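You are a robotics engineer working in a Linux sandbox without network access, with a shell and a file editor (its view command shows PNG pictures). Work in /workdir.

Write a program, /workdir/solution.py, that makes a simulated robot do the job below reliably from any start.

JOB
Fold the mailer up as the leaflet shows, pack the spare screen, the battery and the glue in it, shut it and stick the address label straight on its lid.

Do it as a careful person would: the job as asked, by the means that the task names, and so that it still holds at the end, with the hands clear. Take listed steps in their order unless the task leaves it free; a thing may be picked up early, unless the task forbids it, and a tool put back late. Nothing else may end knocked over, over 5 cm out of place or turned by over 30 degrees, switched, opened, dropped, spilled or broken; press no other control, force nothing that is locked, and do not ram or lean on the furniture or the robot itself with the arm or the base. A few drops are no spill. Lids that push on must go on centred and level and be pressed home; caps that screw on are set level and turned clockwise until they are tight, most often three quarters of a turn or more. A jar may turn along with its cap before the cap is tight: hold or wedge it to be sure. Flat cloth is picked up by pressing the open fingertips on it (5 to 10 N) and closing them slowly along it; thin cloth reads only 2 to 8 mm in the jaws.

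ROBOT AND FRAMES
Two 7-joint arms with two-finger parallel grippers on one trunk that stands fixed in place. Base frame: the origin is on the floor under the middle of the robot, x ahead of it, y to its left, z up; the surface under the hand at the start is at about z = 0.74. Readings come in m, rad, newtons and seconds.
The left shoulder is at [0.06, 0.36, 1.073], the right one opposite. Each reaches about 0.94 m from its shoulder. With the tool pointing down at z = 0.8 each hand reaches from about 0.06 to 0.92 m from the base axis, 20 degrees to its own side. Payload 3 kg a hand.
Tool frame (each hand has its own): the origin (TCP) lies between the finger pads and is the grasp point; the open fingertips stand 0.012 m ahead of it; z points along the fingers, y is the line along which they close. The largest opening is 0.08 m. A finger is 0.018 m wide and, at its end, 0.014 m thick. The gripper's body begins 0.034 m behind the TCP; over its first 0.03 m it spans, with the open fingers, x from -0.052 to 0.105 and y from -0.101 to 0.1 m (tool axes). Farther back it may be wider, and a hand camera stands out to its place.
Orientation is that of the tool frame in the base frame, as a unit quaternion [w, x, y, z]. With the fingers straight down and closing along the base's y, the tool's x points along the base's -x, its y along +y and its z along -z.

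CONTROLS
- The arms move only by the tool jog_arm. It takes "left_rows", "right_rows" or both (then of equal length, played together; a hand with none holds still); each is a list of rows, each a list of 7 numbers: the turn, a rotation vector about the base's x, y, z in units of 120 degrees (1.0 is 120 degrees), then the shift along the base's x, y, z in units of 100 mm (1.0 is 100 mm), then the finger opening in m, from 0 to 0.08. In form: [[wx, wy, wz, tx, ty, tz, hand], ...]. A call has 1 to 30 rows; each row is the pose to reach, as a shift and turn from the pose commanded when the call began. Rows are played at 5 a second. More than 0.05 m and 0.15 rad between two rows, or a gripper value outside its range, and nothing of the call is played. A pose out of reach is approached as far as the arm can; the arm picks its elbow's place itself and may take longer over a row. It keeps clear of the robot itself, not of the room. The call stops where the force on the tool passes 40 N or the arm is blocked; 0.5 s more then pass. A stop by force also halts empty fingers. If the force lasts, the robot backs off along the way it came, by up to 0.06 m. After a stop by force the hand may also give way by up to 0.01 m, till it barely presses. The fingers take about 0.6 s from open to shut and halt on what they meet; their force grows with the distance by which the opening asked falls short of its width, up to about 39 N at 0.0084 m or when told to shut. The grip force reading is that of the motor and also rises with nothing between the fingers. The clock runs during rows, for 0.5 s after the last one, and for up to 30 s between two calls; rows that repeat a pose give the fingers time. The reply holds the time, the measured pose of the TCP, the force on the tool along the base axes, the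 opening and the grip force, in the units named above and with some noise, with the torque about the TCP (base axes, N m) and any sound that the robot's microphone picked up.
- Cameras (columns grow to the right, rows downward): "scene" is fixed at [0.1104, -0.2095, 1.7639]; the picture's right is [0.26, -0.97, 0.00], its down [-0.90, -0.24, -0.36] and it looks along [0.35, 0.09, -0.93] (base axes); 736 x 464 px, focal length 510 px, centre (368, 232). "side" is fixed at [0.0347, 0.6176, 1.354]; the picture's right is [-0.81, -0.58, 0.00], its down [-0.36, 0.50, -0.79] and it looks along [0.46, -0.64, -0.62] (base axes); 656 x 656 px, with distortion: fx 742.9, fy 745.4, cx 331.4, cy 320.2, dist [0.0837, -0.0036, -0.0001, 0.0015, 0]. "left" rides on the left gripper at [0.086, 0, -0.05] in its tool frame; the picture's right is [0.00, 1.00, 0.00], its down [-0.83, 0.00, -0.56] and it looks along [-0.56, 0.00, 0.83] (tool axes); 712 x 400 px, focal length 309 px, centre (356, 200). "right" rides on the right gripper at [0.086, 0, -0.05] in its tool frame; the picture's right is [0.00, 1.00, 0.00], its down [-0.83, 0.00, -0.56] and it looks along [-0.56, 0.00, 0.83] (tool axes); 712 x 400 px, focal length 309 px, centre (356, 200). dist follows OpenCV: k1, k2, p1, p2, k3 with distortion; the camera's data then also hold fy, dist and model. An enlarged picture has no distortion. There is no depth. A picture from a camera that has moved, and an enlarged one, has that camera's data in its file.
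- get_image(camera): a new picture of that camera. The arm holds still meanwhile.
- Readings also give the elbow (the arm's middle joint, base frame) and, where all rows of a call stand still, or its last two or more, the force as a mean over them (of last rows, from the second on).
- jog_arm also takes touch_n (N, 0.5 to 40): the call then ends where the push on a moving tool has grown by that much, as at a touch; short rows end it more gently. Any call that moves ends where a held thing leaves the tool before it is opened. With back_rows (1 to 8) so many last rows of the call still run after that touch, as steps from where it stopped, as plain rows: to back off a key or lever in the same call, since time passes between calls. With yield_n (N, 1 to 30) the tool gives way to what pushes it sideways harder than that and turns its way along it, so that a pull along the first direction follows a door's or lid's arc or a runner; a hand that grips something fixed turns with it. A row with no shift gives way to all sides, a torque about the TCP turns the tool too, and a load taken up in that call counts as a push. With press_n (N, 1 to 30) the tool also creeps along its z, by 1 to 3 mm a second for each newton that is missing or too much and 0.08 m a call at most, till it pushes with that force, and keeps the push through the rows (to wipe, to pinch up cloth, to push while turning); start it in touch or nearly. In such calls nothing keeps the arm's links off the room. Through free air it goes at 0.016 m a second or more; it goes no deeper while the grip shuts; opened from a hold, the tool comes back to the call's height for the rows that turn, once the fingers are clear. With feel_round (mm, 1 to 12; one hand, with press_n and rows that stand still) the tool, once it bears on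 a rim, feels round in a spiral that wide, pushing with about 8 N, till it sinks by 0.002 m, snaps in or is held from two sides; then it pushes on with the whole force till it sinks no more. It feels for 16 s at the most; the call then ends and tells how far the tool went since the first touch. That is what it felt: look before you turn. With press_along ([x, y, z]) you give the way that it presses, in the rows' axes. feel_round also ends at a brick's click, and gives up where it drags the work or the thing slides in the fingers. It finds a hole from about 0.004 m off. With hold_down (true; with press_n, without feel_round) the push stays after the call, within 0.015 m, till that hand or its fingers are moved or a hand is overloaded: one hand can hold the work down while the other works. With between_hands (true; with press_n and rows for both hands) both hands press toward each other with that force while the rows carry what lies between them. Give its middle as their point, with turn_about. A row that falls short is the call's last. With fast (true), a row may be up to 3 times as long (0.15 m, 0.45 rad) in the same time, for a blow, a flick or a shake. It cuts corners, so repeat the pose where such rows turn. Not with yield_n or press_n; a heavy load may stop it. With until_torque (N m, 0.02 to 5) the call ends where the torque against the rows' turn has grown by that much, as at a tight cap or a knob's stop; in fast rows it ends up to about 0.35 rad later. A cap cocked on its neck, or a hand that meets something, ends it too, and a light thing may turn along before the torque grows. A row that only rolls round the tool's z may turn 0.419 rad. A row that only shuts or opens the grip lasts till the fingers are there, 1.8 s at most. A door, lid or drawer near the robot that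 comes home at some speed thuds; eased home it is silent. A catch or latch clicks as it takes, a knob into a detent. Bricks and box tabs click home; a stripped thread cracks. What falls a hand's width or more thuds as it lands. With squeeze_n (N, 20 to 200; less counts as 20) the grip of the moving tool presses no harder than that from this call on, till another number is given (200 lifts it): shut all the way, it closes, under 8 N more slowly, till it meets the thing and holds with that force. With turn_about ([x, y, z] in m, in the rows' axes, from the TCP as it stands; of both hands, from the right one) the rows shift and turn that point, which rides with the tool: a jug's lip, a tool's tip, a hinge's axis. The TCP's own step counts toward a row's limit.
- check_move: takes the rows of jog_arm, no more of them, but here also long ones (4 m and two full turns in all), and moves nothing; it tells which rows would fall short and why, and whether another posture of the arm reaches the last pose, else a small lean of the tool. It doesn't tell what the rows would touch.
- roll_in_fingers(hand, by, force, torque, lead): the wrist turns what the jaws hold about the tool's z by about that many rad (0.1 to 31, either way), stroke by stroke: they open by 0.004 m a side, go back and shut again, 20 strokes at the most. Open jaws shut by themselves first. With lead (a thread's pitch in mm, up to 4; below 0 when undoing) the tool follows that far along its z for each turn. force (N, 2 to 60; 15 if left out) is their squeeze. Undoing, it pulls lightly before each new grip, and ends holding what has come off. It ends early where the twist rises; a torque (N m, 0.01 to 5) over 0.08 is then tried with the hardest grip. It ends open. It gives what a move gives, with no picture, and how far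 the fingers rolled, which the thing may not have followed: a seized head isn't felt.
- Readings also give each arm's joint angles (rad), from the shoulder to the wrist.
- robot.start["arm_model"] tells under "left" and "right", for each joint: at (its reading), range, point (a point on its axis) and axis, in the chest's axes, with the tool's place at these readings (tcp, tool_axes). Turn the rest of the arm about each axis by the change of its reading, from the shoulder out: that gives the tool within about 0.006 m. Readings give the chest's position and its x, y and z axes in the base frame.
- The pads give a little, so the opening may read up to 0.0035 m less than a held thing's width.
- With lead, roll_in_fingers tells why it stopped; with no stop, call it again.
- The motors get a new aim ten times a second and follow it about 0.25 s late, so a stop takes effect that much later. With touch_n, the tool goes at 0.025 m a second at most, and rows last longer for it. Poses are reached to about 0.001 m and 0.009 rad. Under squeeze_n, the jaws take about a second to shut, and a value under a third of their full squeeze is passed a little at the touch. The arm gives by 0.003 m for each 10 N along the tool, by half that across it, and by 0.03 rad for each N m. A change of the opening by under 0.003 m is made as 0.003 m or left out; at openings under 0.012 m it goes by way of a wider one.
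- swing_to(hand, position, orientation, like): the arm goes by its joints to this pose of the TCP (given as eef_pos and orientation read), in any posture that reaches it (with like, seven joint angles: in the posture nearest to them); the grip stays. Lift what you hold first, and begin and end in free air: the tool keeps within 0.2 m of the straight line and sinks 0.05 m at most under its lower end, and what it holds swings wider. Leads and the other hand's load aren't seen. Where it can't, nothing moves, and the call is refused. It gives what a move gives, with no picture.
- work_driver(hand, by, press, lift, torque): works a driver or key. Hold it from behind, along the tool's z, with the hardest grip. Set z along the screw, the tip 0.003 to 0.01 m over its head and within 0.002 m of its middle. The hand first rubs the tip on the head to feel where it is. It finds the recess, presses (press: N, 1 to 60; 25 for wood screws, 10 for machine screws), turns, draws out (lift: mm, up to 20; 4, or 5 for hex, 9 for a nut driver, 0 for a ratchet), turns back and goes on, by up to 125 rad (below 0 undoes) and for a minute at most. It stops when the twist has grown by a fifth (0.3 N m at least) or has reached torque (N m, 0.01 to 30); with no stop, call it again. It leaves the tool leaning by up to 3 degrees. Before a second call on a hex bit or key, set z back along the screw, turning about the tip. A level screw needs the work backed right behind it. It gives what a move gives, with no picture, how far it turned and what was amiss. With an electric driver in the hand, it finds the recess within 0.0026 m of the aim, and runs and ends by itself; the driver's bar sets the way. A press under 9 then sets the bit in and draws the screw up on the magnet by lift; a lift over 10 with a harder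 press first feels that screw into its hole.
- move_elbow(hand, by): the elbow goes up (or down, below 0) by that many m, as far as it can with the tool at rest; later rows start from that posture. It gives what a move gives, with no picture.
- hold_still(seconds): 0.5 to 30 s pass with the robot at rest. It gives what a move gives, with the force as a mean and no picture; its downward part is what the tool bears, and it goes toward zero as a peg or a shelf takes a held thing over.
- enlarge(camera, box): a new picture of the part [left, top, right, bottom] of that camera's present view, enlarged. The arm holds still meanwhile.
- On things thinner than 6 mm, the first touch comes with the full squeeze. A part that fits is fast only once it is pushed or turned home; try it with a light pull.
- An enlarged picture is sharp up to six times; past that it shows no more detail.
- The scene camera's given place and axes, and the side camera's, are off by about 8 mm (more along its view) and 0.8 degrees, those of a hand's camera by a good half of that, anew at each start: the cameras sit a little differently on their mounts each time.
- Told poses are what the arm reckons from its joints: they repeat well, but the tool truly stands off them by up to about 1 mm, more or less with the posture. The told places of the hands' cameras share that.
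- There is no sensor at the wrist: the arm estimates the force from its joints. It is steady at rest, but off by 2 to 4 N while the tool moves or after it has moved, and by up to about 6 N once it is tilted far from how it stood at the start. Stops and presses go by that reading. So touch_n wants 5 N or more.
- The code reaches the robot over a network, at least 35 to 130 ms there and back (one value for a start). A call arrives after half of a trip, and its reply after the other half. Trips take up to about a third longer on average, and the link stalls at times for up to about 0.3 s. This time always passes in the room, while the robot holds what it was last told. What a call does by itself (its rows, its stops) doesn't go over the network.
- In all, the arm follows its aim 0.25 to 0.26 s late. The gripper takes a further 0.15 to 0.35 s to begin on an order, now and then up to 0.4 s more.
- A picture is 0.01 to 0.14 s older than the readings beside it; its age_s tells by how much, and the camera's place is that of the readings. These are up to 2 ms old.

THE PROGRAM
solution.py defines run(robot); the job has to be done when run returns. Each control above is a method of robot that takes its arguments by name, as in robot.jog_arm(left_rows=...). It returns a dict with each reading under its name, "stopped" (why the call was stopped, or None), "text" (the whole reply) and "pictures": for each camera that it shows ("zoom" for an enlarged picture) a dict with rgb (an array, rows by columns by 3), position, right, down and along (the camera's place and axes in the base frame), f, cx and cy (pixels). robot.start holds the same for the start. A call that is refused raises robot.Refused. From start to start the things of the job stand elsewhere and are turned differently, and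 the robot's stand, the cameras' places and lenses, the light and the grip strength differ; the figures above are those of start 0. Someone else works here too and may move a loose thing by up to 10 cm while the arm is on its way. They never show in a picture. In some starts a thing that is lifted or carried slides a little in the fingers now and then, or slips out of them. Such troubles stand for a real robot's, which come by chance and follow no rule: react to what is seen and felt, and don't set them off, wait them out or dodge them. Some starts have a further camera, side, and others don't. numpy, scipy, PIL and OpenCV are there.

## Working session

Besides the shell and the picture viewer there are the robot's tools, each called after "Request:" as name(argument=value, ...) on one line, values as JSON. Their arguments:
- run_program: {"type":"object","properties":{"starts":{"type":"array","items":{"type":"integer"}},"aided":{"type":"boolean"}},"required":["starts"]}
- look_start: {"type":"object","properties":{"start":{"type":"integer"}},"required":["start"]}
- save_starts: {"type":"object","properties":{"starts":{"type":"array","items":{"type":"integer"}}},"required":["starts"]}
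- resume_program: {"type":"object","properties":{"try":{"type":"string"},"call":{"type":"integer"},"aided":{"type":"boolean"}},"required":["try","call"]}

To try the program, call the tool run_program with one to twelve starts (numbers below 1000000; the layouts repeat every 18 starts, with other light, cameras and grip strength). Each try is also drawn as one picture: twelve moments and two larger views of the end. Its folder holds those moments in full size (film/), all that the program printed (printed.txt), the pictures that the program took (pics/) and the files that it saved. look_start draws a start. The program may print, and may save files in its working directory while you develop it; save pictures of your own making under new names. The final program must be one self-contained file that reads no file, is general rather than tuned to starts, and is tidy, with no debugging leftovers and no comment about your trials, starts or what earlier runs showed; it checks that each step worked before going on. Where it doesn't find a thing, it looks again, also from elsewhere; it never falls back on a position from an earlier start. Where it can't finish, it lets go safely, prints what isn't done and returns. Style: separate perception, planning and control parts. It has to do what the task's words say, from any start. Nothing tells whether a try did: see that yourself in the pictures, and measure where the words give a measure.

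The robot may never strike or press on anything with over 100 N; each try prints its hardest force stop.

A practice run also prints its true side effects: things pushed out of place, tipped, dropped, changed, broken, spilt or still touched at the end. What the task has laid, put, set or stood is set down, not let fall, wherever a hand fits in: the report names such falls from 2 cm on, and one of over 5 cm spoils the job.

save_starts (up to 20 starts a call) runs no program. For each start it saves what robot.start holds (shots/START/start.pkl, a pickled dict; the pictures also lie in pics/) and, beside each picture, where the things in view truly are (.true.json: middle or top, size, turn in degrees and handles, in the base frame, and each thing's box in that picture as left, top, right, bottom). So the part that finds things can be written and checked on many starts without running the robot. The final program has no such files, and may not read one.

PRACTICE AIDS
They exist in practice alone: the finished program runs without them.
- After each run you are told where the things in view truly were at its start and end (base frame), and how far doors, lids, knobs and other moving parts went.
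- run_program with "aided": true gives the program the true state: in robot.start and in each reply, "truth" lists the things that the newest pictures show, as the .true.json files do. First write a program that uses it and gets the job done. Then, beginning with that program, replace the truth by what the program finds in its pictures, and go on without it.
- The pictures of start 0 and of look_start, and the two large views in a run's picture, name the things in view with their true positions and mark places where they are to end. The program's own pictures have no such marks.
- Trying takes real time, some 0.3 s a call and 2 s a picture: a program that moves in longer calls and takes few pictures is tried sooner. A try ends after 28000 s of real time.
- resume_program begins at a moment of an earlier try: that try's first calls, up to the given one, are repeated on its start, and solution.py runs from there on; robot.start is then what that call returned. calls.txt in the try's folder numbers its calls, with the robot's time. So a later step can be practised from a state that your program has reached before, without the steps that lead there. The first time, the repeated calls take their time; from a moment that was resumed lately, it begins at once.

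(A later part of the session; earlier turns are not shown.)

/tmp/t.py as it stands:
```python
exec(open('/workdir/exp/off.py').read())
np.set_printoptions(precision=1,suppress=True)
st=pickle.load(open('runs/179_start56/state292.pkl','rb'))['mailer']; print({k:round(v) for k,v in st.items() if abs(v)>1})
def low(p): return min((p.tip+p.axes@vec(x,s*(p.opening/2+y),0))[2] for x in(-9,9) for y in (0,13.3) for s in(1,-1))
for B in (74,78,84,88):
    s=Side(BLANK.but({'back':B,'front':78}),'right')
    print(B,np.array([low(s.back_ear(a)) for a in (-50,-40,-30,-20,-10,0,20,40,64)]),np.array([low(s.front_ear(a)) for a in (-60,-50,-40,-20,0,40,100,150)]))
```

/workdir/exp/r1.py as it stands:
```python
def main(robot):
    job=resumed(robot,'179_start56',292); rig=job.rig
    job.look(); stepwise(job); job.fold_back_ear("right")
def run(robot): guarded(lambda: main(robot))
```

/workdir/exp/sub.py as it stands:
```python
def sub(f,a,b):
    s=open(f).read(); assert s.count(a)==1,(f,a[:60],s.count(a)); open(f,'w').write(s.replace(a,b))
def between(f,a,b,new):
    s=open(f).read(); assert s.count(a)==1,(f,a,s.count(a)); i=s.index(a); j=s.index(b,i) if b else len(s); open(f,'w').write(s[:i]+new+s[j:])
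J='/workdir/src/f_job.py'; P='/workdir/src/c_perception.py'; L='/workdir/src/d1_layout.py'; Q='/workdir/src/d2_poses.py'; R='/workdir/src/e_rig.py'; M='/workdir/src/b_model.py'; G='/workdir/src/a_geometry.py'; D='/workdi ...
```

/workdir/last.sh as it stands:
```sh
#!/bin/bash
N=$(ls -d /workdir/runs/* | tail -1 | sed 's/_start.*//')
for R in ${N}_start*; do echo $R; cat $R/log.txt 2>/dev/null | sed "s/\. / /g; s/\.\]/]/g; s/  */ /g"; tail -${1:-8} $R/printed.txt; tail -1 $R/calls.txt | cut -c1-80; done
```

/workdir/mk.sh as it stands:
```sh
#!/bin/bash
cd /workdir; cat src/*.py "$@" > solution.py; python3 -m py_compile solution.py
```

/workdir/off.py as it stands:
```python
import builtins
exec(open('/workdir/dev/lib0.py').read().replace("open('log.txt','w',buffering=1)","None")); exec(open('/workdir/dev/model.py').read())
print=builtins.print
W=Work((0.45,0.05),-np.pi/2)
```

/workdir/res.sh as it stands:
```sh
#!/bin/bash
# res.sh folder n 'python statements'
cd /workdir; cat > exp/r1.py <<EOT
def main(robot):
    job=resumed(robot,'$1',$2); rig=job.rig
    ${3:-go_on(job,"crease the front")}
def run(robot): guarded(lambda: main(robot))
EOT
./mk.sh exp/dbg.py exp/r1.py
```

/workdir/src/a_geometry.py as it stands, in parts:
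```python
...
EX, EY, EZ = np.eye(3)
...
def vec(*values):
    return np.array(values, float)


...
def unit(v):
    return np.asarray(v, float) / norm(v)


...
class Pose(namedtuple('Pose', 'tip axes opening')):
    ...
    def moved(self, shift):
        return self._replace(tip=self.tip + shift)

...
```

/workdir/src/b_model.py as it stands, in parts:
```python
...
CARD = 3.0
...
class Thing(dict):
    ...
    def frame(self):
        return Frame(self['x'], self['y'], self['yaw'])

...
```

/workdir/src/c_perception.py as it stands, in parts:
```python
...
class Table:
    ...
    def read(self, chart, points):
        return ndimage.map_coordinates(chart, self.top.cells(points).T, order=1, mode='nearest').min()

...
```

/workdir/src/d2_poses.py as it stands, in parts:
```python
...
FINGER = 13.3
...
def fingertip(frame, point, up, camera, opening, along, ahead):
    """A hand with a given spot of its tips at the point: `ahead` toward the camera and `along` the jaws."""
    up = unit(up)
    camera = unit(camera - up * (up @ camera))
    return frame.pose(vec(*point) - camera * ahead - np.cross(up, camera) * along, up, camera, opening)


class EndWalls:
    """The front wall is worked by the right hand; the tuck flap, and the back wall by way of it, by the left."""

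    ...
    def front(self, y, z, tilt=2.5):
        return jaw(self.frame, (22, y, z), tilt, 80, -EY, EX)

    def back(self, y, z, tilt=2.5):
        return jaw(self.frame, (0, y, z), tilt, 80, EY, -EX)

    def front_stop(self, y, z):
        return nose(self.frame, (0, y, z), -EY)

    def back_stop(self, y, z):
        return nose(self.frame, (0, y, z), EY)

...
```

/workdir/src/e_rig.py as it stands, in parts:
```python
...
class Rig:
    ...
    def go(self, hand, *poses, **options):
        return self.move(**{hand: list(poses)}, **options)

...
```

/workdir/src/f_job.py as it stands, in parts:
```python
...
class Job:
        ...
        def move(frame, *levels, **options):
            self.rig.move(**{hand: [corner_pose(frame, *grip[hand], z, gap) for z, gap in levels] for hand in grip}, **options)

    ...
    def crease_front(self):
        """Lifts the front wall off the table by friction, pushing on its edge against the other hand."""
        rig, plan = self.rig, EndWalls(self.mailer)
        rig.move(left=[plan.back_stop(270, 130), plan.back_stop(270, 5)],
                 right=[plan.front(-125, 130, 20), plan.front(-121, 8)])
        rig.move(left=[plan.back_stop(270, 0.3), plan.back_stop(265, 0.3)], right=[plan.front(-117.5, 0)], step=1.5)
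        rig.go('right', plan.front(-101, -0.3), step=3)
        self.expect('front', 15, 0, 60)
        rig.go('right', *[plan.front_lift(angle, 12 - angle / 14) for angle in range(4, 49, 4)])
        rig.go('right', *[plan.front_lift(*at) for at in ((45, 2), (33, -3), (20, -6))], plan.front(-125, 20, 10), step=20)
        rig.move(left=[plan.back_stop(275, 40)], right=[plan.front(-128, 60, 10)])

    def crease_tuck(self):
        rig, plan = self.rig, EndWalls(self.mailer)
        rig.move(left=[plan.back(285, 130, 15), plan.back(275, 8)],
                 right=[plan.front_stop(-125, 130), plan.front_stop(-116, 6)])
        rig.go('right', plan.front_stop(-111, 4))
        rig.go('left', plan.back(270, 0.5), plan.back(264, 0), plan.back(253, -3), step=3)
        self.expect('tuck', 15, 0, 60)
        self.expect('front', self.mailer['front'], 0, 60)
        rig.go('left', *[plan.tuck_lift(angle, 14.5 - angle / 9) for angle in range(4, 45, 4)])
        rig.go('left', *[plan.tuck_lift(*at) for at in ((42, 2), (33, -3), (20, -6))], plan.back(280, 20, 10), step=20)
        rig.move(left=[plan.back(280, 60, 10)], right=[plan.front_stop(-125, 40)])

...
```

```bash
cd /workdir && cat > /tmp/e.py <<'E'
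exec(open('/workdir/exp/sub.py').read())
sub(Q,'''    """A hand with a given spot of its tips at the point: `ahead` toward the camera and `along` the jaws."""
    up = unit(up)
    camera = unit(camera - up * (up @ camera))
    return frame.pose(vec(*point) - camera * ahead - np.cross(up, camera) * along, up, camera, opening)
''','''    """A hand with a given spot of its tips at the point: `ahead` toward the camera and `along` the jaws.
    It is raised as far as the tips need to clear flat card."""
    up = unit(up)
    camera = unit(camera - up * (up @ camera))
    pose = frame.pose(vec(*point) - camera * ahead - np.cross(up, camera) * along, up, camera, opening)
    lowest = pose.tip[2] - abs(pose.axes[2, :2]) @ (9, opening / 2 + FINGER)
    return pose.moved(max(0, CARD + 1.5 - lowest) * EZ)
''')
E
python3 /tmp/e.py; python3 /tmp/t.py; ./res.sh 179_start56 292 'job.look(); traced(job); [job.achieve(s) for s in job.steps()[6:8]]'
```

```text
{'front': 78, 'back': 76, 'lid': 6, 'tuck': 8, 'left front ear': 88, 'left back ear': 96, 'right front ear': -15, 'right back ear': -16, 'x': 505, 'y': 59, 'yaw': -91}
74 [ 4.5  4.5  4.5  4.5  4.5  4.5  7.8 10.9 13.6] [ 4.5  4.5  4.5  4.5  4.8 11.3 27.3 26.3]
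78 [ 4.5  4.5  4.5  4.5  4.5  4.7  7.4  9.7 11.8] [ 4.5  4.5  4.5  4.5  4.8 11.3 27.3 26.3]
84 [4.5 4.5 4.5 4.5 4.6 5.2 6.6 7.8 8.8] [ 4.5  4.5  4.5  4.5  4.8 11.3 27.3 26.3]
88 [4.5 4.6 4.8 5.  5.2 5.4 5.9 6.3 6.6] [ 4.5  4.5  4.5  4.5  4.8 11.3 27.3 26.3]
```

Request:
resume_program(try="179_start56", call=292, aided=true)

```text
start 56: the program ran to its end; ended at 709 s after 47 calls; force stops 0; side effects: none; picture: runs/181_start56/film.png
truly, at the start (base frame, m): mailer middle [0.545, -0.087, 0.741], turned -106.0 degrees; spare screen middle [0.489, 0.267, 0.748], turned -91.0 degrees; mailer inside top [0.549, -0.088, 0.743], turned -106.0 degrees; battery middle [0.759, 0.154, 0.748], turned 168.0 degrees; glue middle [0.662, 0.392, 0.749], turned 37.0 degrees; address label middle [0.553, -0.402, 0.815], turned -57.0 degrees; label feeder middle [0.587, -0.379, 0.777], turned -57.0 degrees; mailer right lid wing middle [0.672, -0.228, 0.741], turned to 0.0 degrees (shut 90.0, open 0.0); mailer right back ear middle [0.593, -0.211, 0.741], turned to 0.0 degrees (shut 90.0, open 0.0); mailer right wall top middle [0.502, -0.238, 0.741], turned to -0.0 degrees (shut 90.0, open 0.0); mailer right outer wall middle [0.512, -0.204, 0.741], turned to -0.0 degrees (shut 90.0, open 0.0); mailer right inner wall middle [0.493, -0.272, 0.741], turned to -0.0 degrees (shut 90.0, open 0.0); mailer lid middle [0.7, -0.131, 0.741], turned to -0.0 degrees (shut 90.0, open 0.0); mailer back wall middle [0.624, -0.109, 0.741], turned to -0.0 degrees (shut 90.0, open 0.0); mailer tuck flap middle [0.774, -0.152, 0.741], turned to -0.0 degrees (shut 90.0, open 0.0); mailer right front ear middle [0.439, -0.168, 0.741], turned to -0.0 degrees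 (shut 90.0, open 0.0)
truly, at the end (base frame, m): mailer middle [0.506, 0.061, 0.742], turned -90.0 degrees; spare screen middle [0.54, 0.559, 0.748], turned 0.0 degrees; mailer inside top [0.51, 0.061, 0.743], turned -90.0 degrees; battery middle [0.739, 0.56, 0.748], turned -180.0 degrees; glue middle [0.66, 0.439, 0.749], turned -180.0 degrees; address label middle [0.553, -0.402, 0.815], turned -57.0 degrees; mailer left lid wing middle [0.58, 0.162, 0.851], turned to 0.1 degrees (shut 90.0, open 0.0); mailer tuck flap middle [0.588, 0.061, 0.927], turned to 9.7 degrees (shut 90.0, open 0.0); mailer left front ear middle [0.471, 0.146, 0.777], turned to 89.4 degrees (shut 90.0, open 0.0); mailer lid middle [0.58, 0.061, 0.851], turned to 4.8 degrees (shut 90.0, open 0.0); mailer left back ear middle [0.542, 0.146, 0.777], turned to 90.1 degrees (shut 90.0, open 0.0); mailer left inner wall middle [0.506, 0.253, 0.742], turned to 0.4 degrees (shut 90.0, open 0.0); mailer left wall top middle [0.506, 0.218, 0.742], turned to -0.4 degrees (shut 90.0, open 0.0); mailer right lid wing middle [0.58, -0.04, 0.851], turned to 0.0 degrees (shut 90.0, open 0.0); label feeder middle [0.587, -0.379, 0.777], turned -57.0 degrees; mailer left outer wall middle [0.506, 0.182, 0.742], turned to 0.0 degrees (shut 90.0, open 0.0)
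truly, parts that move: mailer right lid wing turns from 90 (shut) to 0 (open) degrees: 0 at the start, 0 to 0 on the way, 0 at the end; mailer right back ear turns from 90 (shut) to 0 (open) degrees: 0 at the start, -16.1 to 142 on the way, 84.4 at the end; mailer right wall top turns from 90 (shut) to 0 (open) degrees: -0 at the start, -0.3 to -0 on the way, -0.2 at the end; mailer right outer wall turns from 90 (shut) to 0 (open) degrees: -0 at the start, -0 to -0 on the way, 0 at the end; mailer right inner wall turns from 90 (shut) to 0 (open) degrees: -0 at the start, -0 to 0.3 on the way, 0.2 at the end; mailer lid turns from 90 (shut) to 0 (open) degrees: -0 at the start, -0 to 5.1 on the way, 4.8 at the end; mailer back wall turns from 90 (shut) to 0 (open) degrees: -0 at the start, -0 to 75.7 on the way, 75.3 at the end; mailer tuck flap turns from 90 (shut) to 0 (open) degrees: -0 at the start, -0 to 9.7 on the way, 9.7 at the end
```

```bash
cd /workdir && ./last.sh 1 | cut -c1-170 | grep "look\|re\[\|STOP"; ./res.sh 179_start58 117 'job.look(); stepwise(job); job.crease_front()'
```

```text
#303 look 505,59,-91 s0.95 err 1,-1,-1 Lbe=96(90) |F2
#307 r[110 -17 22] le[0 1 7]F[-1 -4 18]o59.8g0 re[2 1 0]F[ 7 -0 0]o79.9g0 box[-2 -2 5]y-0t2 Lfe=90 Lbe=90 Low=2 Rfe=-37 Rbe=50 
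#323 look 506,59,-90 s0.95 err 1,-2,-0 B=75 Lbe=96(90) Rfe=-20(-19) Rbe=93(84) |F19
#339 look 507,59,-90 s0.95 err 1,-2,-0 F=76(76) Lbe=96(90) Rfe=97(91) Rbe=93(84) |F19
```

Request:
resume_program(try="179_start58", call=117, aided=true)

```text
start 58: the program ran to its end; ended at 215 s after 33 calls; force stops 0; side effects: none; picture: runs/182_start58/film.png
truly, at the start (base frame, m): mailer middle [0.56, -0.055, 0.741], turned -9.0 degrees; spare screen middle [0.46, 0.245, 0.748], turned 136.0 degrees; mailer inside top [0.56, -0.051, 0.743], turned -9.0 degrees; battery middle [0.589, 0.327, 0.748], turned 67.0 degrees; glue middle [0.672, 0.209, 0.749], turned -19.0 degrees; address label middle [0.508, -0.436, 0.815], turned -61.0 degrees; mailer front wall middle [0.547, -0.135, 0.741], turned to 0.0 degrees (shut 90.0, open 0.0); mailer right front ear middle [0.653, -0.15, 0.741], turned to -0.0 degrees (shut 90.0, open 0.0); mailer right outer wall middle [0.679, -0.073, 0.741], turned to -0.0 degrees (shut 90.0, open 0.0); mailer right wall top middle [0.715, -0.079, 0.741], turned to -0.0 degrees (shut 90.0, open 0.0); mailer left front ear middle [0.443, -0.118, 0.741], turned to -0.0 degrees (shut 90.0, open 0.0); mailer right inner wall middle [0.749, -0.084, 0.741], turned to -0.0 degrees (shut 90.0, open 0.0); mailer right back ear middle [0.677, 0.008, 0.741], turned to 0.0 degrees (shut 90.0, open 0.0); mailer back wall middle [0.572, 0.026, 0.741], turned to -0.0 degrees (shut 90.0, open 0.0); mailer left outer wall middle [0.44, -0.037, 0.741], turned to -0.0 degrees (shut 90.0, open 0.0); mailer tuck flap middle [0.596, 0.18, 0.741], turned to -0.0 degrees (shut 90.0, open 0.0)
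truly, at the end (base frame, m): mailer middle [0.541, -0.021, 0.742], turned 1.0 degrees; spare screen middle [0.439, 0.519, 0.748], turned -180.0 degrees; mailer inside top [0.541, -0.017, 0.743], turned 1.0 degrees; battery middle [0.601, 0.459, 0.748], turned 180.0 degrees; glue middle [0.739, 0.26, 0.749], turned -90.0 degrees; address label middle [0.508, -0.436, 0.815], turned -61.0 degrees; mailer tuck flap middle [0.537, 0.216, 0.742], turned to -0.1 degrees (shut 90.0, open 0.0); mailer front wall middle [0.542, -0.103, 0.741], turned to 0.0 degrees (shut 90.0, open 0.0); mailer left front ear middle [0.436, -0.103, 0.742], turned to 0.0 degrees (shut 90.0, open 0.0); mailer lid middle [0.538, 0.14, 0.742], turned to 0.0 degrees (shut 90.0, open 0.0); mailer right front ear middle [0.648, -0.1, 0.742], turned to 0.0 degrees (shut 90.0, open 0.0); mailer left outer wall middle [0.42, -0.023, 0.742], turned to 0.0 degrees (shut 90.0, open 0.0); mailer left lid wing middle [0.437, 0.138, 0.742], turned to 0.0 degrees (shut 90.0, open 0.0); mailer right lid wing middle [0.639, 0.141, 0.742], turned to 0.0 degrees (shut 90.0, open 0.0); mailer left wall top middle [0.384, -0.024, 0.742], turned to 0.1 degrees (shut 90.0, open 0.0); mailer right outer wall middle [0.662, -0.019, 0.742], turned to 0.0 degrees (shut 90.0, open 0.0)
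truly, parts that move: mailer front wall turns from 90 (shut) to 0 (open) degrees: 0 at the start, 0 to 7.9 on the way, 0 at the end; mailer right front ear turns from 90 (shut) to 0 (open) degrees: -0 at the start, -0 to -0 on the way, 0 at the end; mailer right outer wall turns from 90 (shut) to 0 (open) degrees: -0 at the start, -0 to -0 on the way, 0 at the end; mailer right wall top turns from 90 (shut) to 0 (open) degrees: -0 at the start, -0 to -0 on the way, 0 at the end; mailer left front ear turns from 90 (shut) to 0 (open) degrees: -0 at the start, -0 to -0 on the way, 0 at the end; mailer right inner wall turns from 90 (shut) to 0 (open) degrees: -0 at the start, -0 to -0 on the way, -0 at the end; mailer right back ear turns from 90 (shut) to 0 (open) degrees: 0 at the start, 0 to 0 on the way, 0 at the end; mailer back wall turns from 90 (shut) to 0 (open) degrees: -0 at the start, -0 to -0 on the way, 0 at the end
```

```bash
cd /workdir && ./last.sh 1 | cut -c1-150 | head -20
```

```text
/workdir/runs/182_start58
#128 look 540,-30,1 s0.97 err 1,-2,-0 |F3
#128 crease_front
#129 l[ -0 278 130] r[-22 -87 144] F~-34 box[-1 2 2]y0t0 
#130 l[ -0 278 5] r[-22 -81 10] F~-34 box[-1 2 2]y0t0 
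#131 l[ -0 278 0] r[-22 -78 2] F~-34 le[-0 -0 3]F[-2 1 8]o58.9g0 box[-1 2 2]y0t0 
#132 l[ 0 274 0] r[-22 -78 2] F~-34 le[1 1 3]F[-0 3 8]o58.9g0 box[ 1 -1 2]y0t0 
#133 r[-22 -61 1] F~-34 le[1 2 3]F[1 5 8]o58.9g0 re[-0 -5 1]F[ 0 -13 5]o79.9g0 box[0 7 2]y0t0 
#134 r[-22 -61 3] F~-33 le[1 2 3]F[-0 5 9]o58.9g0 re[ 0 -3 1]F[ -2 -10 4]o79.9g0 box[ 1 10 1]y0t0 F=2 
#135 r[-22 -61 5] F~-31 le[1 2 3]F[0 5 9]o58.9g0 re[ 0 -3 0]F[ 1 -10 3]o79.9g0 box[ 1 10 1]y0t0 F=5 
#136 r[-22 -61 7] F~-27 le[1 2 3]F[0 5 9]o58.9g0 re[ 0 -3 0]F[ -1 -10 4]o79.9g1 box[ 1 10 1]y0t0 F=8 
#137 r[-22 -60 9] F~-34 le[1 1 3]F[1 2 8]o58.9g0 box[1 9 2]y0t0 
#138 r[-22 -60 11] F~-34 le[1 1 2]F[1 2 8]o58.9g0 box[1 9 2]y0t0 
#139 r[-22 -58 14] F~-34 le[1 1 2]F[0 3 8]o58.9g0 box[1 9 2]y0t0 
#140 r[-22 -57 18] F~-34 le[1 1 2]F[1 3 7]o58.9g0 box[1 9 2]y0t0 
#141 r[-22 -55 21] F~-34 le[1 0 2]F[0 3 8]o58.9g0 box[1 9 2]y0t0 
#142 r[-22 -53 25] F~-34 le[1 0 2]F[1 2 7]o58.9g0 box[1 9 2]y0t0 
#143 r[-22 -51 28] F~-34 le[1 0 2]F[1 3 8]o58.9g0 box[1 9 2]y0t0 
#144 r[-22 -48 31] F~-34 le[1 0 2]F[0 3 8]o58.9g0 box[1 9 2]y0t0 
#145 r[-22 -46 34] F~-34 le[1 0 2]F[0 3 8]o58.9g0 box[1 9 2]y0t0 
```

```bash
cd /workdir && cat > /tmp/e.py <<'E'
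exec(open('/workdir/exp/sub.py').read())
sub(J,"""        rig.move(left=[plan.back_stop(270, 130), plan.back_stop(270, 5)],
                 right=[plan.front(-125, 130, 20), plan.front(-121, 8)])
        rig.move(left=[plan.back_stop(270, 0.3), plan.back_stop(265, 0.3)], right=[plan.front(-117.5, 0)], step=1.5)
""","""        rig.move(left=[plan.back_stop(276, 130), plan.back_stop(276, 5)],
                 right=[plan.front(-125, 130, 20), plan.front(-123, 8)])
        rig.move(left=[plan.back_stop(275, 0.3), plan.back_stop(265, 0.3)], right=[plan.front(-120, 0)], step=2)
""")
sub(J,"""        rig.move(left=[plan.back(285, 130, 15), plan.back(275, 8)],
                 right=[plan.front_stop(-125, 130), plan.front_stop(-116, 6)])
        rig.go('right', plan.front_stop(-111, 4))
        rig.go('left', plan.back(270, 0.5), plan.back(264, 0), plan.back(253, -3), step=3)
""","""        rig.move(left=[plan.back(285, 130, 15), plan.back(278, 8)],
                 right=[plan.front_stop(-125, 130), plan.front_stop(-119, 6)])
        rig.go('right', plan.front_stop(-111, 4), step=3)
        rig.go('left', plan.back(274, 0.5), plan.back(264, 0), plan.back(253, -3), step=3)
""")
E
python3 /tmp/e.py; ./mk.sh exp/dbg.py
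```

```text
(no output)
```

Request:
run_program(starts=[63,64,65,66,68,69], aided=true)

```text
start 63: the program ran to its end; ended at 1681 s after 871 calls; force stops 0; side effects: none; picture: runs/183_start63/film.png
truly, at the start (base frame, m): mailer middle [0.473, -0.015, 0.741], turned 127.0 degrees; spare screen middle [0.601, 0.174, 0.748], turned -12.0 degrees; mailer inside top [0.47, -0.018, 0.743], turned 127.0 degrees; battery middle [0.47, 0.315, 0.748], turned 137.0 degrees; glue middle [0.648, 0.372, 0.749], turned -92.0 degrees; address label middle [0.606, -0.382, 0.815], turned -84.0 degrees; mailer left inner wall middle [0.59, -0.168, 0.741], turned to -0.0 degrees (shut 90.0, open 0.0); mailer left wall top middle [0.569, -0.14, 0.741], turned to -0.0 degrees (shut 90.0, open 0.0); mailer left back ear middle [0.474, -0.149, 0.741], turned to 0.0 degrees (shut 90.0, open 0.0); mailer left outer wall middle [0.547, -0.112, 0.741], turned to -0.0 degrees (shut 90.0, open 0.0); mailer left lid wing middle [0.407, -0.193, 0.741], turned to 0.0 degrees (shut 90.0, open 0.0); mailer left front ear middle [0.601, -0.051, 0.741], turned to -0.0 degrees (shut 90.0, open 0.0); label feeder middle [0.646, -0.378, 0.777], turned -84.0 degrees; mailer back wall middle [0.408, -0.065, 0.741], turned to -0.0 degrees (shut 90.0, open 0.0); mailer lid middle [0.345, -0.113, 0.741], turned to -0.0 degrees (shut 90.0, open 0.0); mailer front wall middle [0.538, 0.034, 0.741], turned to 0.0 degrees (shut 90.0, open 0.0)
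truly, at the end (base frame, m): mailer middle [0.484, 0.019, 0.741], turned -90.0 degrees; spare screen middle [0.742, 0.539, 0.748], turned 0.0 degrees; mailer inside top [0.488, 0.019, 0.743], turned -90.0 degrees; battery middle [0.38, 0.539, 0.748], turned 90.0 degrees; glue middle [0.745, 0.583, 0.749], turned 2.0 degrees; address label middle [0.606, -0.382, 0.815], turned -84.0 degrees; mailer left lid wing middle [0.566, 0.096, 0.848], turned to 89.2 degrees (shut 90.0, open 0.0); mailer left wall top middle [0.484, 0.104, 0.806], turned to 90.8 degrees (shut 90.0, open 0.0); mailer right lid wing middle [0.566, -0.058, 0.848], turned to 90.9 degrees (shut 90.0, open 0.0); mailer right wall top middle [0.484, -0.067, 0.807], turned to 89.9 degrees (shut 90.0, open 0.0); mailer left outer wall middle [0.484, 0.107, 0.774], turned to 89.6 degrees (shut 90.0, open 0.0); mailer left front ear middle [0.457, 0.104, 0.773], turned to 89.4 degrees (shut 90.0, open 0.0); mailer left inner wall middle [0.484, 0.1, 0.775], turned to 88.6 degrees (shut 90.0, open 0.0); mailer tuck flap middle [0.621, 0.019, 0.876], turned to 61.3 degrees (shut 90.0, open 0.0); mailer left back ear middle [0.512, 0.104, 0.773], turned to 89.4 degrees (shut 90.0, open 0.0); mailer right outer wall middle [0.484, -0.07, 0.774], turned to 89.6 degrees (shut 90.0, open 0.0)
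truly, parts that move: mailer left inner wall turns from 90 (shut) to 0 (open) degrees: -0 at the start, -0 to 140.7 on the way, 88.6 at the end; mailer left wall top turns from 90 (shut) to 0 (open) degrees: -0 at the start, -0.6 to 92.1 on the way, 90.8 at the end; mailer left back ear turns from 90 (shut) to 0 (open) degrees: 0 at the start, -40 to 152.7 on the way, 89.4 at the end; mailer left outer wall turns from 90 (shut) to 0 (open) degrees: -0 at the start, -0.2 to 90.5 on the way, 89.6 at the end; mailer left lid wing turns from 90 (shut) to 0 (open) degrees: 0 at the start, 0 to 150.6 on the way, 89.2 at the end; mailer left front ear turns from 90 (shut) to 0 (open) degrees: -0 at the start, -53.7 to 151.3 on the way, 89.4 at the end; mailer back wall turns from 90 (shut) to 0 (open) degrees: -0 at the start, -0 to 151.1 on the way, 89.8 at the end; mailer lid turns from 90 (shut) to 0 (open) degrees: -0 at the start, -104.4 to 10.4 on the way, -64.3 at the end
Drawing back, as the spare screen could not be picked up
Drawing back, as the spare screen could not be picked up
Drawing back, as the spare screen could not be picked up
Drawing back, as the spare screen could not be picked up
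Drawing back, as the spare screen could not be picked up
Drawing back, as the spare screen could not be picked up
Giving up, as 6 tries to pack the spare screen have failed
Not done: pack the spare screen, pack the battery, pack the glue, shut the lid, put the label on the lid, press the label on

start 64: the program ran to its end; ended at 1384 s after 757 calls; force stops 0; side effects: none; picture: runs/183_start64/film.png
truly, at the start (base frame, m): mailer middle [0.455, 0.001, 0.741], turned -151.0 degrees; spare screen middle [0.39, 0.249, 0.748], turned -26.0 degrees; mailer inside top [0.457, -0.002, 0.743], turned -151.0 degrees; battery middle [0.448, 0.439, 0.748], turned 153.0 degrees; glue middle [0.692, 0.268, 0.749], turned -177.0 degrees; address label middle [0.389, -0.336, 0.815], turned -65.0 degrees; mailer left lid wing middle [0.621, -0.092, 0.741], turned to 0.0 degrees (shut 90.0, open 0.0); mailer lid middle [0.533, -0.14, 0.741], turned to -0.0 degrees (shut 90.0, open 0.0); mailer tuck flap middle [0.569, -0.207, 0.741], turned to -0.0 degrees (shut 90.0, open 0.0); mailer leaflet middle [0.84, -0.047, 0.873], turned -86.0 degrees; mailer left back ear middle [0.587, -0.018, 0.741], turned to 0.0 degrees (shut 90.0, open 0.0); mailer back wall middle [0.495, -0.07, 0.741], turned to -0.0 degrees (shut 90.0, open 0.0); mailer right lid wing middle [0.444, -0.188, 0.741], turned to 0.0 degrees (shut 90.0, open 0.0); mailer left outer wall middle [0.562, 0.059, 0.741], turned to -0.0 degrees (shut 90.0, open 0.0); mailer right back ear middle [0.4, -0.12, 0.741], turned to 0.0 degrees (shut 90.0, open 0.0); mailer left wall top middle [0.593, 0.077, 0.741], turned to -0.0 degrees (shut 90.0, open 0.0)
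truly, at the end (base frame, m): mailer middle [0.45, 0.304, 0.741], turned -92.0 degrees; spare screen middle [0.62, 0.62, 0.748], turned 0.0 degrees; mailer inside top [0.454, 0.304, 0.743], turned -92.0 degrees; battery middle [0.441, 0.6, 0.748], turned -179.0 degrees; glue middle [0.642, 0.5, 0.749], turned -180.0 degrees; address label middle [0.389, -0.336, 0.815], turned -65.0 degrees; mailer tuck flap middle [0.52, 0.301, 0.928], turned to 10.3 degrees (shut 90.0, open 0.0); mailer lid middle [0.517, 0.301, 0.852], turned to 5.0 degrees (shut 90.0, open 0.0); mailer right lid wing middle [0.513, 0.201, 0.852], turned to 0.0 degrees (shut 90.0, open 0.0); mailer left lid wing middle [0.521, 0.402, 0.852], turned to -0.0 degrees (shut 90.0, open 0.0); label feeder middle [0.426, -0.319, 0.777], turned -65.0 degrees; mailer right front ear middle [0.414, 0.221, 0.776], turned to 91.3 degrees (shut 90.0, open 0.0); mailer right back ear middle [0.481, 0.215, 0.776], turned to 81.5 degrees (shut 90.0, open 0.0); mailer back wall middle [0.506, 0.302, 0.774], turned to 78.8 degrees (shut 90.0, open 0.0); mailer front wall middle [0.396, 0.306, 0.773], turned to 80.3 degrees (shut 90.0, open 0.0); mailer left front ear middle [0.42, 0.394, 0.776], turned to 79.2 degrees (shut 90.0, open 0.0)
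truly, parts that move: mailer left lid wing turns from 90 (shut) to 0 (open) degrees: 0 at the start, 0 to 0.2 on the way, -0 at the end; mailer lid turns from 90 (shut) to 0 (open) degrees: -0 at the start, -0 to 14.7 on the way, 5 at the end; mailer tuck flap turns from 90 (shut) to 0 (open) degrees: -0 at the start, -0.1 to 32.7 on the way, 10.3 at the end; mailer left back ear turns from 90 (shut) to 0 (open) degrees: 0 at the start, -39.4 to 152.2 on the way, 69.8 at the end; mailer back wall turns from 90 (shut) to 0 (open) degrees: -0 at the start, -0 to 150.9 on the way, 78.8 at the end; mailer right lid wing turns from 90 (shut) to 0 (open) degrees: 0 at the start, 0 to 0.1 on the way, 0 at the end; mailer left outer wall turns from 90 (shut) to 0 (open) degrees: -0 at the start, -0.3 to 3.7 on the way, 0 at the end; mailer right back ear turns from 90 (shut) to 0 (open) degrees: 0 at the start, -39.4 to 137.3 on the way, 81.5 at the end
Drawing back, as a move was cut short: out of reach
Drawing back, as a move was cut short: out of reach
Drawing back, as a move was cut short: out of reach
Drawing back, as a move was cut short: out of reach
Drawing back, as a move was cut short: out of reach
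Drawing back, as a move was cut short: out of reach
Drawing back, as a move was cut short: out of reach
Drawing back, as a move was cut short: out of reach
Drawing back, as a move was cut short: out of reach
Drawing back, as a move was cut short: out of reach
Drawing back, as a move was cut short: out of reach
Drawing back, as a move was cut short: out of reach
Giving up, as the mailer could not be brought to its place
Not done: lock the side walls, fold the tuck flap, fold the left wing, fold the right wing, pack the spare screen, pack the battery, pack the glue, shut the lid, put the label on the lid, press the label on

start 65: the program ran to its end; ended at 39 s after 21 calls; force stops 0; side effects: none; picture: runs/183_start65/film.png
truly, at the start (base frame, m): mailer middle [0.534, 0.073, 0.741], turned -117.0 degrees; spare screen middle [0.478, 0.383, 0.748], turned -152.0 degrees; mailer inside top [0.537, 0.071, 0.743], turned -117.0 degrees; battery middle [0.749, 0.369, 0.748], turned -127.0 degrees; glue middle [0.65, 0.398, 0.749], turned -78.0 degrees; address label middle [0.608, -0.403, 0.815], turned -68.0 degrees; mailer right wall top middle [0.464, -0.067, 0.741], turned to -0.0 degrees (shut 90.0, open 0.0); mailer right outer wall middle [0.48, -0.035, 0.741], turned to -0.0 degrees (shut 90.0, open 0.0); mailer right inner wall middle [0.448, -0.098, 0.741], turned to -0.0 degrees (shut 90.0, open 0.0); mailer right back ear middle [0.558, -0.058, 0.741], turned to 0.0 degrees (shut 90.0, open 0.0); mailer right front ear middle [0.415, 0.014, 0.741], turned to -0.0 degrees (shut 90.0, open 0.0); mailer right lid wing middle [0.633, -0.089, 0.741], turned to 0.0 degrees (shut 90.0, open 0.0); mailer back wall middle [0.607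, 0.036, 0.741], turned to -0.0 degrees (shut 90.0, open 0.0); mailer left front ear middle [0.51, 0.204, 0.741], turned to -0.0 degrees (shut 90.0, open 0.0); mailer front wall middle [0.461, 0.109, 0.741], turned to 0.0 degrees (shut 90.0, open 0.0); mailer lid middle [0.678, 0.001, 0.741], turned to -0.0 degrees (shut 90.0, open 0.0)
truly, at the end (base frame, m): mailer middle [0.534, 0.073, 0.741], turned -117.0 degrees; spare screen middle [0.478, 0.383, 0.748], turned -152.0 degrees; mailer inside top [0.537, 0.071, 0.743], turned -117.0 degrees; battery middle [0.749, 0.369, 0.748], turned -127.0 degrees; glue middle [0.65, 0.398, 0.749], turned -78.0 degrees; address label middle [0.608, -0.403, 0.815], turned -68.0 degrees; mailer right back ear middle [0.558, -0.058, 0.741], turned to 0.0 degrees (shut 90.0, open 0.0); mailer left wall top middle [0.604, 0.213, 0.741], turned to -0.0 degrees (shut 90.0, open 0.0); mailer left front ear middle [0.51, 0.204, 0.741], turned to -0.0 degrees (shut 90.0, open 0.0); mailer left inner wall middle [0.62, 0.245, 0.741], turned to -0.0 degrees (shut 90.0, open 0.0); mailer left outer wall middle [0.588, 0.181, 0.741], turned to -0.0 degrees (shut 90.0, open 0.0); mailer right lid wing middle [0.633, -0.089, 0.741], turned to 0.0 degrees (shut 90.0, open 0.0); mailer right wall top middle [0.464, -0.067, 0.741], turned to -0.0 degrees (shut 90.0, open 0.0); mailer right outer wall middle [0.48, -0.035, 0.741], turned to -0.0 degrees (shut 90.0, open 0.0); mailer right inner wall middle [0.448, -0.098, 0.741], turned to -0.0 degrees (shut 90.0, open 0.0); mailer left back ear middle [0.653, 0.132, 0.741], turned to 0.0 degrees (shut 90.0, open 0.0)
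truly, parts that move: mailer right wall top turns from 90 (shut) to 0 (open) degrees: -0 at the start, -0 to -0 on the way, -0 at the end; mailer right outer wall turns from 90 (shut) to 0 (open) degrees: -0 at the start, -0 to -0 on the way, -0 at the end; mailer right inner wall turns from 90 (shut) to 0 (open) degrees: -0 at the start, -0 to -0 on the way, -0 at the end; mailer right back ear turns from 90 (shut) to 0 (open) degrees: 0 at the start, 0 to 0 on the way, 0 at the end; mailer right front ear turns from 90 (shut) to 0 (open) degrees: -0 at the start, -0 to -0 on the way, -0 at the end; mailer right lid wing turns from 90 (shut) to 0 (open) degrees: 0 at the start, 0 to 0 on the way, 0 at the end; mailer back wall turns from 90 (shut) to 0 (open) degrees: -0 at the start, -0 to -0 on the way, -0 at the end; mailer left front ear turns from 90 (shut) to 0 (open) degrees: -0 at the start, -0 to -0 on the way, -0 at the end
Giving up, as not all of the things are to be seen
Not done: the whole job

start 66: the program ran to its end; ended at 1349 s after 659 calls; force stops 0; side effects: none; picture: runs/183_start66/film.png
truly, at the start (base frame, m): mailer middle [0.465, -0.097, 0.741], turned -114.0 degrees; spare screen middle [0.432, 0.198, 0.748], turned 148.0 degrees; mailer inside top [0.469, -0.098, 0.743], turned -114.0 degrees; battery middle [0.435, 0.335, 0.748], turned 138.0 degrees; glue middle [0.598, 0.205, 0.749], turned 23.0 degrees; address label middle [0.615, -0.414, 0.815], turned -86.0 degrees; mailer right lid wing middle [0.571, -0.254, 0.741], turned to 0.0 degrees (shut 90.0, open 0.0); mailer right back ear middle [0.495, -0.226, 0.741], turned to 0.0 degrees (shut 90.0, open 0.0); mailer lid middle [0.613,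 -0.162, 0.741], turned to -0.0 degrees (shut 90.0, open 0.0); mailer back wall middle [0.54, -0.13, 0.741], turned to -0.0 degrees (shut 90.0, open 0.0); mailer tuck flap middle [0.682, -0.193, 0.741], turned to -0.0 degrees (shut 90.0, open 0.0); mailer right outer wall middle [0.416, -0.207, 0.741], turned to -0.0 degrees (shut 90.0, open 0.0); mailer right wall top middle [0.402, -0.24, 0.741], turned to -0.0 degrees (shut 90.0, open 0.0); label feeder middle [0.655, -0.411, 0.777], turned -86.0 degrees; mailer right inner wall middle [0.387, -0.272, 0.741], turned to -0.0 degrees (shut 90.0, open 0.0); mailer left lid wing middle [0.653, -0.07, 0.741], turned to 0.0 degrees (shut 90.0, open 0.0)
truly, at the end (base frame, m): mailer middle [0.48, 0.025, 0.741], turned -89.0 degrees; spare screen middle [0.482, 0.03, 0.751], turned 91.0 degrees; mailer inside top [0.484, 0.025, 0.743], turned -89.0 degrees; battery middle [0.482, 0.026, 0.767], turned 91.0 degrees; glue middle [0.482, 0.026, 0.784], turned 92.0 degrees; address label middle [0.481, 0.026, 0.806], turned -89.0 degrees; mailer left wall top middle [0.479, 0.11, 0.807], turned to 89.8 degrees (shut 90.0, open 0.0); mailer left lid wing middle [0.481, 0.102, 0.781], turned to 89.1 degrees (shut 90.0, open 0.0); mailer left outer wall middle [0.479, 0.114, 0.774], turned to 89.6 degrees (shut 90.0, open 0.0); mailer right wall top middle [0.482, -0.06, 0.806], turned to 90.5 degrees (shut 90.0, open 0.0); mailer left front ear middle [0.451, 0.11, 0.773], turned to 89.4 degrees (shut 90.0, open 0.0); mailer left inner wall middle [0.479, 0.106, 0.775], turned to 89.6 degrees (shut 90.0, open 0.0); mailer left back ear middle [0.506, 0.111, 0.772], turned to 89.4 degrees (shut 90.0, open 0.0); mailer lid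 middle [0.481, 0.025, 0.804], turned to 91.5 degrees (shut 90.0, open 0.0); mailer right outer wall middle [0.482, -0.063, 0.774], turned to 89.6 degrees (shut 90.0, open 0.0); mailer right lid wing middle [0.484, -0.052, 0.781], turned to 89.1 degrees (shut 90.0, open 0.0)
truly, parts that move: mailer right lid wing turns from 90 (shut) to 0 (open) degrees: 0 at the start, 0 to 150.9 on the way, 89.1 at the end; mailer right back ear turns from 90 (shut) to 0 (open) degrees: 0 at the start, -34.3 to 151.1 on the way, 89.4 at the end; mailer lid turns from 90 (shut) to 0 (open) degrees: -0 at the start, -104.3 to 91.5 on the way, 91.5 at the end; mailer back wall turns from 90 (shut) to 0 (open) degrees: -0 at the start, -0 to 149.7 on the way, 91.2 at the end; mailer tuck flap turns from 90 (shut) to 0 (open) degrees: -0 at the start, -0 to 114.3 on the way, 88.1 at the end; mailer right outer wall turns from 90 (shut) to 0 (open) degrees: -0 at the start, -0.1 to 90.5 on the way, 89.6 at the end; mailer right wall top turns from 90 (shut) to 0 (open) degrees: -0 at the start, -0.9 to 92.8 on the way, 90.5 at the end; mailer right inner wall turns from 90 (shut) to 0 (open) degrees: -0 at the start, -0 to 140.5 on the way, 88.9 at the end
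The mailer is folded, packed, shut and labelled.

start 68: the program ran to its end; ended at 1600 s after 810 calls; force stops 0; side effects: none; picture: runs/183_start68/film.png
truly, at the start (base frame, m): mailer middle [0.449, 0.106, 0.741], turned -86.0 degrees; spare screen middle [0.583, 0.398, 0.748], turned -55.0 degrees; mailer inside top [0.453, 0.106, 0.743], turned -86.0 degrees; battery middle [0.48, 0.523, 0.748], turned -6.0 degrees; glue middle [0.7, 0.265, 0.749], turned -145.0 degrees; address label middle [0.588, -0.326, 0.815], turned -82.0 degrees; mailer right back ear middle [0.536, 0.005, 0.741], turned to 0.0 degrees (shut 90.0, open 0.0); mailer right wall top middle [0.46, -0.051, 0.741], turned to -0.0 degrees (shut 90.0, open 0.0); mailer right outer wall middle [0.457, -0.015, 0.741], turned to -0.0 degrees (shut 90.0, open 0.0); mailer right inner wall middle [0.463, -0.086, 0.741], turned to -0.0 degrees (shut 90.0, open 0.0); mailer left inner wall middle [0.435, 0.297, 0.741], turned to -0.0 degrees (shut 90.0, open 0.0); mailer right lid wing middle [0.616, 0.017, 0.741], turned to 0.0 degrees (shut 90.0, open 0.0); mailer left wall top middle [0.437, 0.262, 0.741], turned to -0.0 degrees (shut 90.0, open 0.0); mailer left outer wall middle [0.44, 0.226, 0.741], turned to -0.0 degrees (shut 90.0, open 0.0); mailer right front ear middle [0.377, -0.006, 0.741], turned to -0.0 degrees (shut 90.0, open 0.0); mailer back wall middle [0.53, 0.112, 0.741], turned to -0.0 degrees (shut 90.0, open 0.0)
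truly, at the end (base frame, m): mailer middle [0.484, 0.049, 0.741], turned -89.0 degrees; spare screen middle [0.485, 0.051, 0.751], turned -89.0 degrees; mailer inside top [0.488, 0.049, 0.743], turned -89.0 degrees; battery middle [0.486, 0.05, 0.767], turned -89.0 degrees; glue middle [0.7, 0.62, 0.749], turned 0.0 degrees; address label middle [0.588, -0.326, 0.815], turned -82.0 degrees; mailer left lid wing middle [0.564, 0.128, 0.849], turned to 88.9 degrees (shut 90.0, open 0.0); mailer left wall top middle [0.483, 0.135, 0.807], turned to 90.2 degrees (shut 90.0, open 0.0); mailer tuck flap middle [0.619, 0.051, 0.878], turned to 61.3 degrees (shut 90.0, open 0.0); mailer left outer wall middle [0.483, 0.138, 0.774], turned to 89.6 degrees (shut 90.0, open 0.0); mailer left front ear middle [0.455, 0.134, 0.773], turned to 89.4 degrees (shut 90.0, open 0.0); mailer left inner wall middle [0.483, 0.131, 0.775], turned to 89.2 degrees (shut 90.0, open 0.0); mailer left back ear middle [0.511, 0.135, 0.773], turned to 89.4 degrees (shut 90.0, open 0.0); mailer right lid wing middle [0.566, -0.027, 0.849], turned to 88.5 degrees (shut 90.0, open 0.0); mailer lid middle [0.576, 0.051, 0.828], turned to -62.8 degrees (shut 90.0, open 0.0); label feeder middle [0.628, -0.32, 0.777], turned -82.0 degrees
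truly, parts that move: mailer right back ear turns from 90 (shut) to 0 (open) degrees: 0 at the start, -38.5 to 147.8 on the way, 89.4 at the end; mailer right wall top turns from 90 (shut) to 0 (open) degrees: -0 at the start, -0.7 to 91.8 on the way, 90.2 at the end; mailer right outer wall turns from 90 (shut) to 0 (open) degrees: -0 at the start, -0.1 to 90.5 on the way, 89.6 at the end; mailer right inner wall turns from 90 (shut) to 0 (open) degrees: -0 at the start, -0 to 140.6 on the way, 89.1 at the end; mailer left inner wall turns from 90 (shut) to 0 (open) degrees: -0 at the start, -0 to 140.8 on the way, 89.2 at the end; mailer right lid wing turns from 90 (shut) to 0 (open) degrees: 0 at the start, 0 to 150.3 on the way, 88.5 at the end; mailer left wall top turns from 90 (shut) to 0 (open) degrees: -0 at the start, -0.5 to 91.6 on the way, 90.2 at the end; mailer left outer wall turns from 90 (shut) to 0 (open) degrees: -0 at the start, -0.3 to 90.5 on the way, 89.6 at the end
Drawing back, as the glue could not be picked up
Drawing back, as the glue could not be picked up
Drawing back, as the glue could not be picked up
Drawing back, as the glue could not be picked up
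Drawing back, as the glue could not be picked up
Drawing back, as the glue could not be picked up
Giving up, as 6 tries to pack the glue have failed
Not done: pack the glue, shut the lid, put the label on the lid, press the label on

start 69: the program ran to its end; ended at 1319 s after 592 calls; force stops 0; side effects: none; picture: runs/183_start69/film.png
truly, at the start (base frame, m): mailer middle [0.611, 0.008, 0.741], turned 71.0 degrees; spare screen middle [0.547, 0.543, 0.748], turned -43.0 degrees; mailer inside top [0.607, 0.01, 0.743], turned 71.0 degrees; battery middle [0.782, 0.215, 0.748], turned -11.0 degrees; glue middle [0.699, 0.396, 0.749], turned -160.0 degrees; address label middle [0.587, -0.315, 0.815], turned -112.0 degrees; mailer left wall top middle [0.559, -0.14, 0.741], turned to -0.0 degrees (shut 90.0, open 0.0); mailer left inner wall middle [0.547, -0.173, 0.741], turned to -0.0 degrees (shut 90.0, open 0.0); mailer left back ear middle [0.5, -0.066, 0.741], turned to 0.0 degrees (shut 90.0, open 0.0); mailer left outer wall middle [0.571, -0.106, 0.741], turned to -0.0 degrees (shut 90.0, open 0.0); mailer left lid wing middle [0.426, -0.033, 0.741], turned to 0.0 degrees (shut 90.0, open 0.0); mailer left front ear middle [0.651, -0.119, 0.741], turned to -0.0 degrees (shut 90.0, open 0.0); mailer back wall middle [0.534, 0.035, 0.741], turned to -0.0 degrees (shut 90.0, open 0.0); label feeder middle [0.625, -0.33, 0.777], turned -112.0 degrees; mailer right inner wall middle [0.675, 0.189, 0.741], turned to -0.0 degrees (shut 90.0, open 0.0); mailer lid middle [0.459, 0.062, 0.741], turned to -0.0 degrees (shut 90.0, open 0.0)
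truly, at the end (base frame, m): mailer middle [0.52, 0.069, 0.741], turned -89.0 degrees; spare screen middle [0.521, 0.071, 0.751], turned -89.0 degrees; mailer inside top [0.524, 0.069, 0.743], turned -89.0 degrees; battery middle [0.524, 0.069, 0.767], turned -89.0 degrees; glue middle [0.523, 0.067, 0.784], turned -89.0 degrees; address label middle [0.517, 0.07, 0.806], turned -89.0 degrees; mailer left wall top middle [0.519, 0.154, 0.807], turned to 88.6 degrees (shut 90.0, open 0.0); mailer left front ear middle [0.491, 0.154, 0.773], turned to 89.4 degrees (shut 90.0, open 0.0); mailer left lid wing middle [0.521, 0.146, 0.781], turned to 91.0 degrees (shut 90.0, open 0.0); mailer left outer wall middle [0.519, 0.158, 0.774], turned to 89.6 degrees (shut 90.0, open 0.0); mailer left inner wall middle [0.519, 0.15, 0.775], turned to 90.7 degrees (shut 90.0, open 0.0); mailer left back ear middle [0.546, 0.155, 0.772], turned to 89.4 degrees (shut 90.0, open 0.0); mailer lid middle [0.521, 0.069, 0.804], turned to 91.5 degrees (shut 90.0, open 0.0); label feeder middle [0.625, -0.33, 0.777], turned -112.0 degrees; mailer front wall middle [0.471, 0.068, 0.774], turned to 89.2 degrees (shut 90.0, open 0.0); mailer tuck flap middle [0.474, 0.068, 0.773], turned to 88.1 degrees (shut 90.0, open 0.0)
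truly, parts that move: mailer left wall top turns from 90 (shut) to 0 (open) degrees: -0 at the start, -0.4 to 91.9 on the way, 88.6 at the end; mailer left inner wall turns from 90 (shut) to 0 (open) degrees: -0 at the start, -0 to 140.6 on the way, 90.7 at the end; mailer left back ear turns from 90 (shut) to 0 (open) degrees: 0 at the start, -33.8 to 150.1 on the way, 89.4 at the end; mailer left outer wall turns from 90 (shut) to 0 (open) degrees: -0 at the start, -0.1 to 90.5 on the way, 89.6 at the end; mailer left lid wing turns from 90 (shut) to 0 (open) degrees: 0 at the start, 0 to 154.4 on the way, 91 at the end; mailer left front ear turns from 90 (shut) to 0 (open) degrees: -0 at the start, -55.7 to 150.1 on the way, 89.4 at the end; mailer back wall turns from 90 (shut) to 0 (open) degrees: -0 at the start, -0 to 149.6 on the way, 91.2 at the end; mailer right inner wall turns from 90 (shut) to 0 (open) degrees: -0 at the start, -0 to 140.8 on the way, 87.3 at the end
The mailer is folded, packed, shut and labelled.
```

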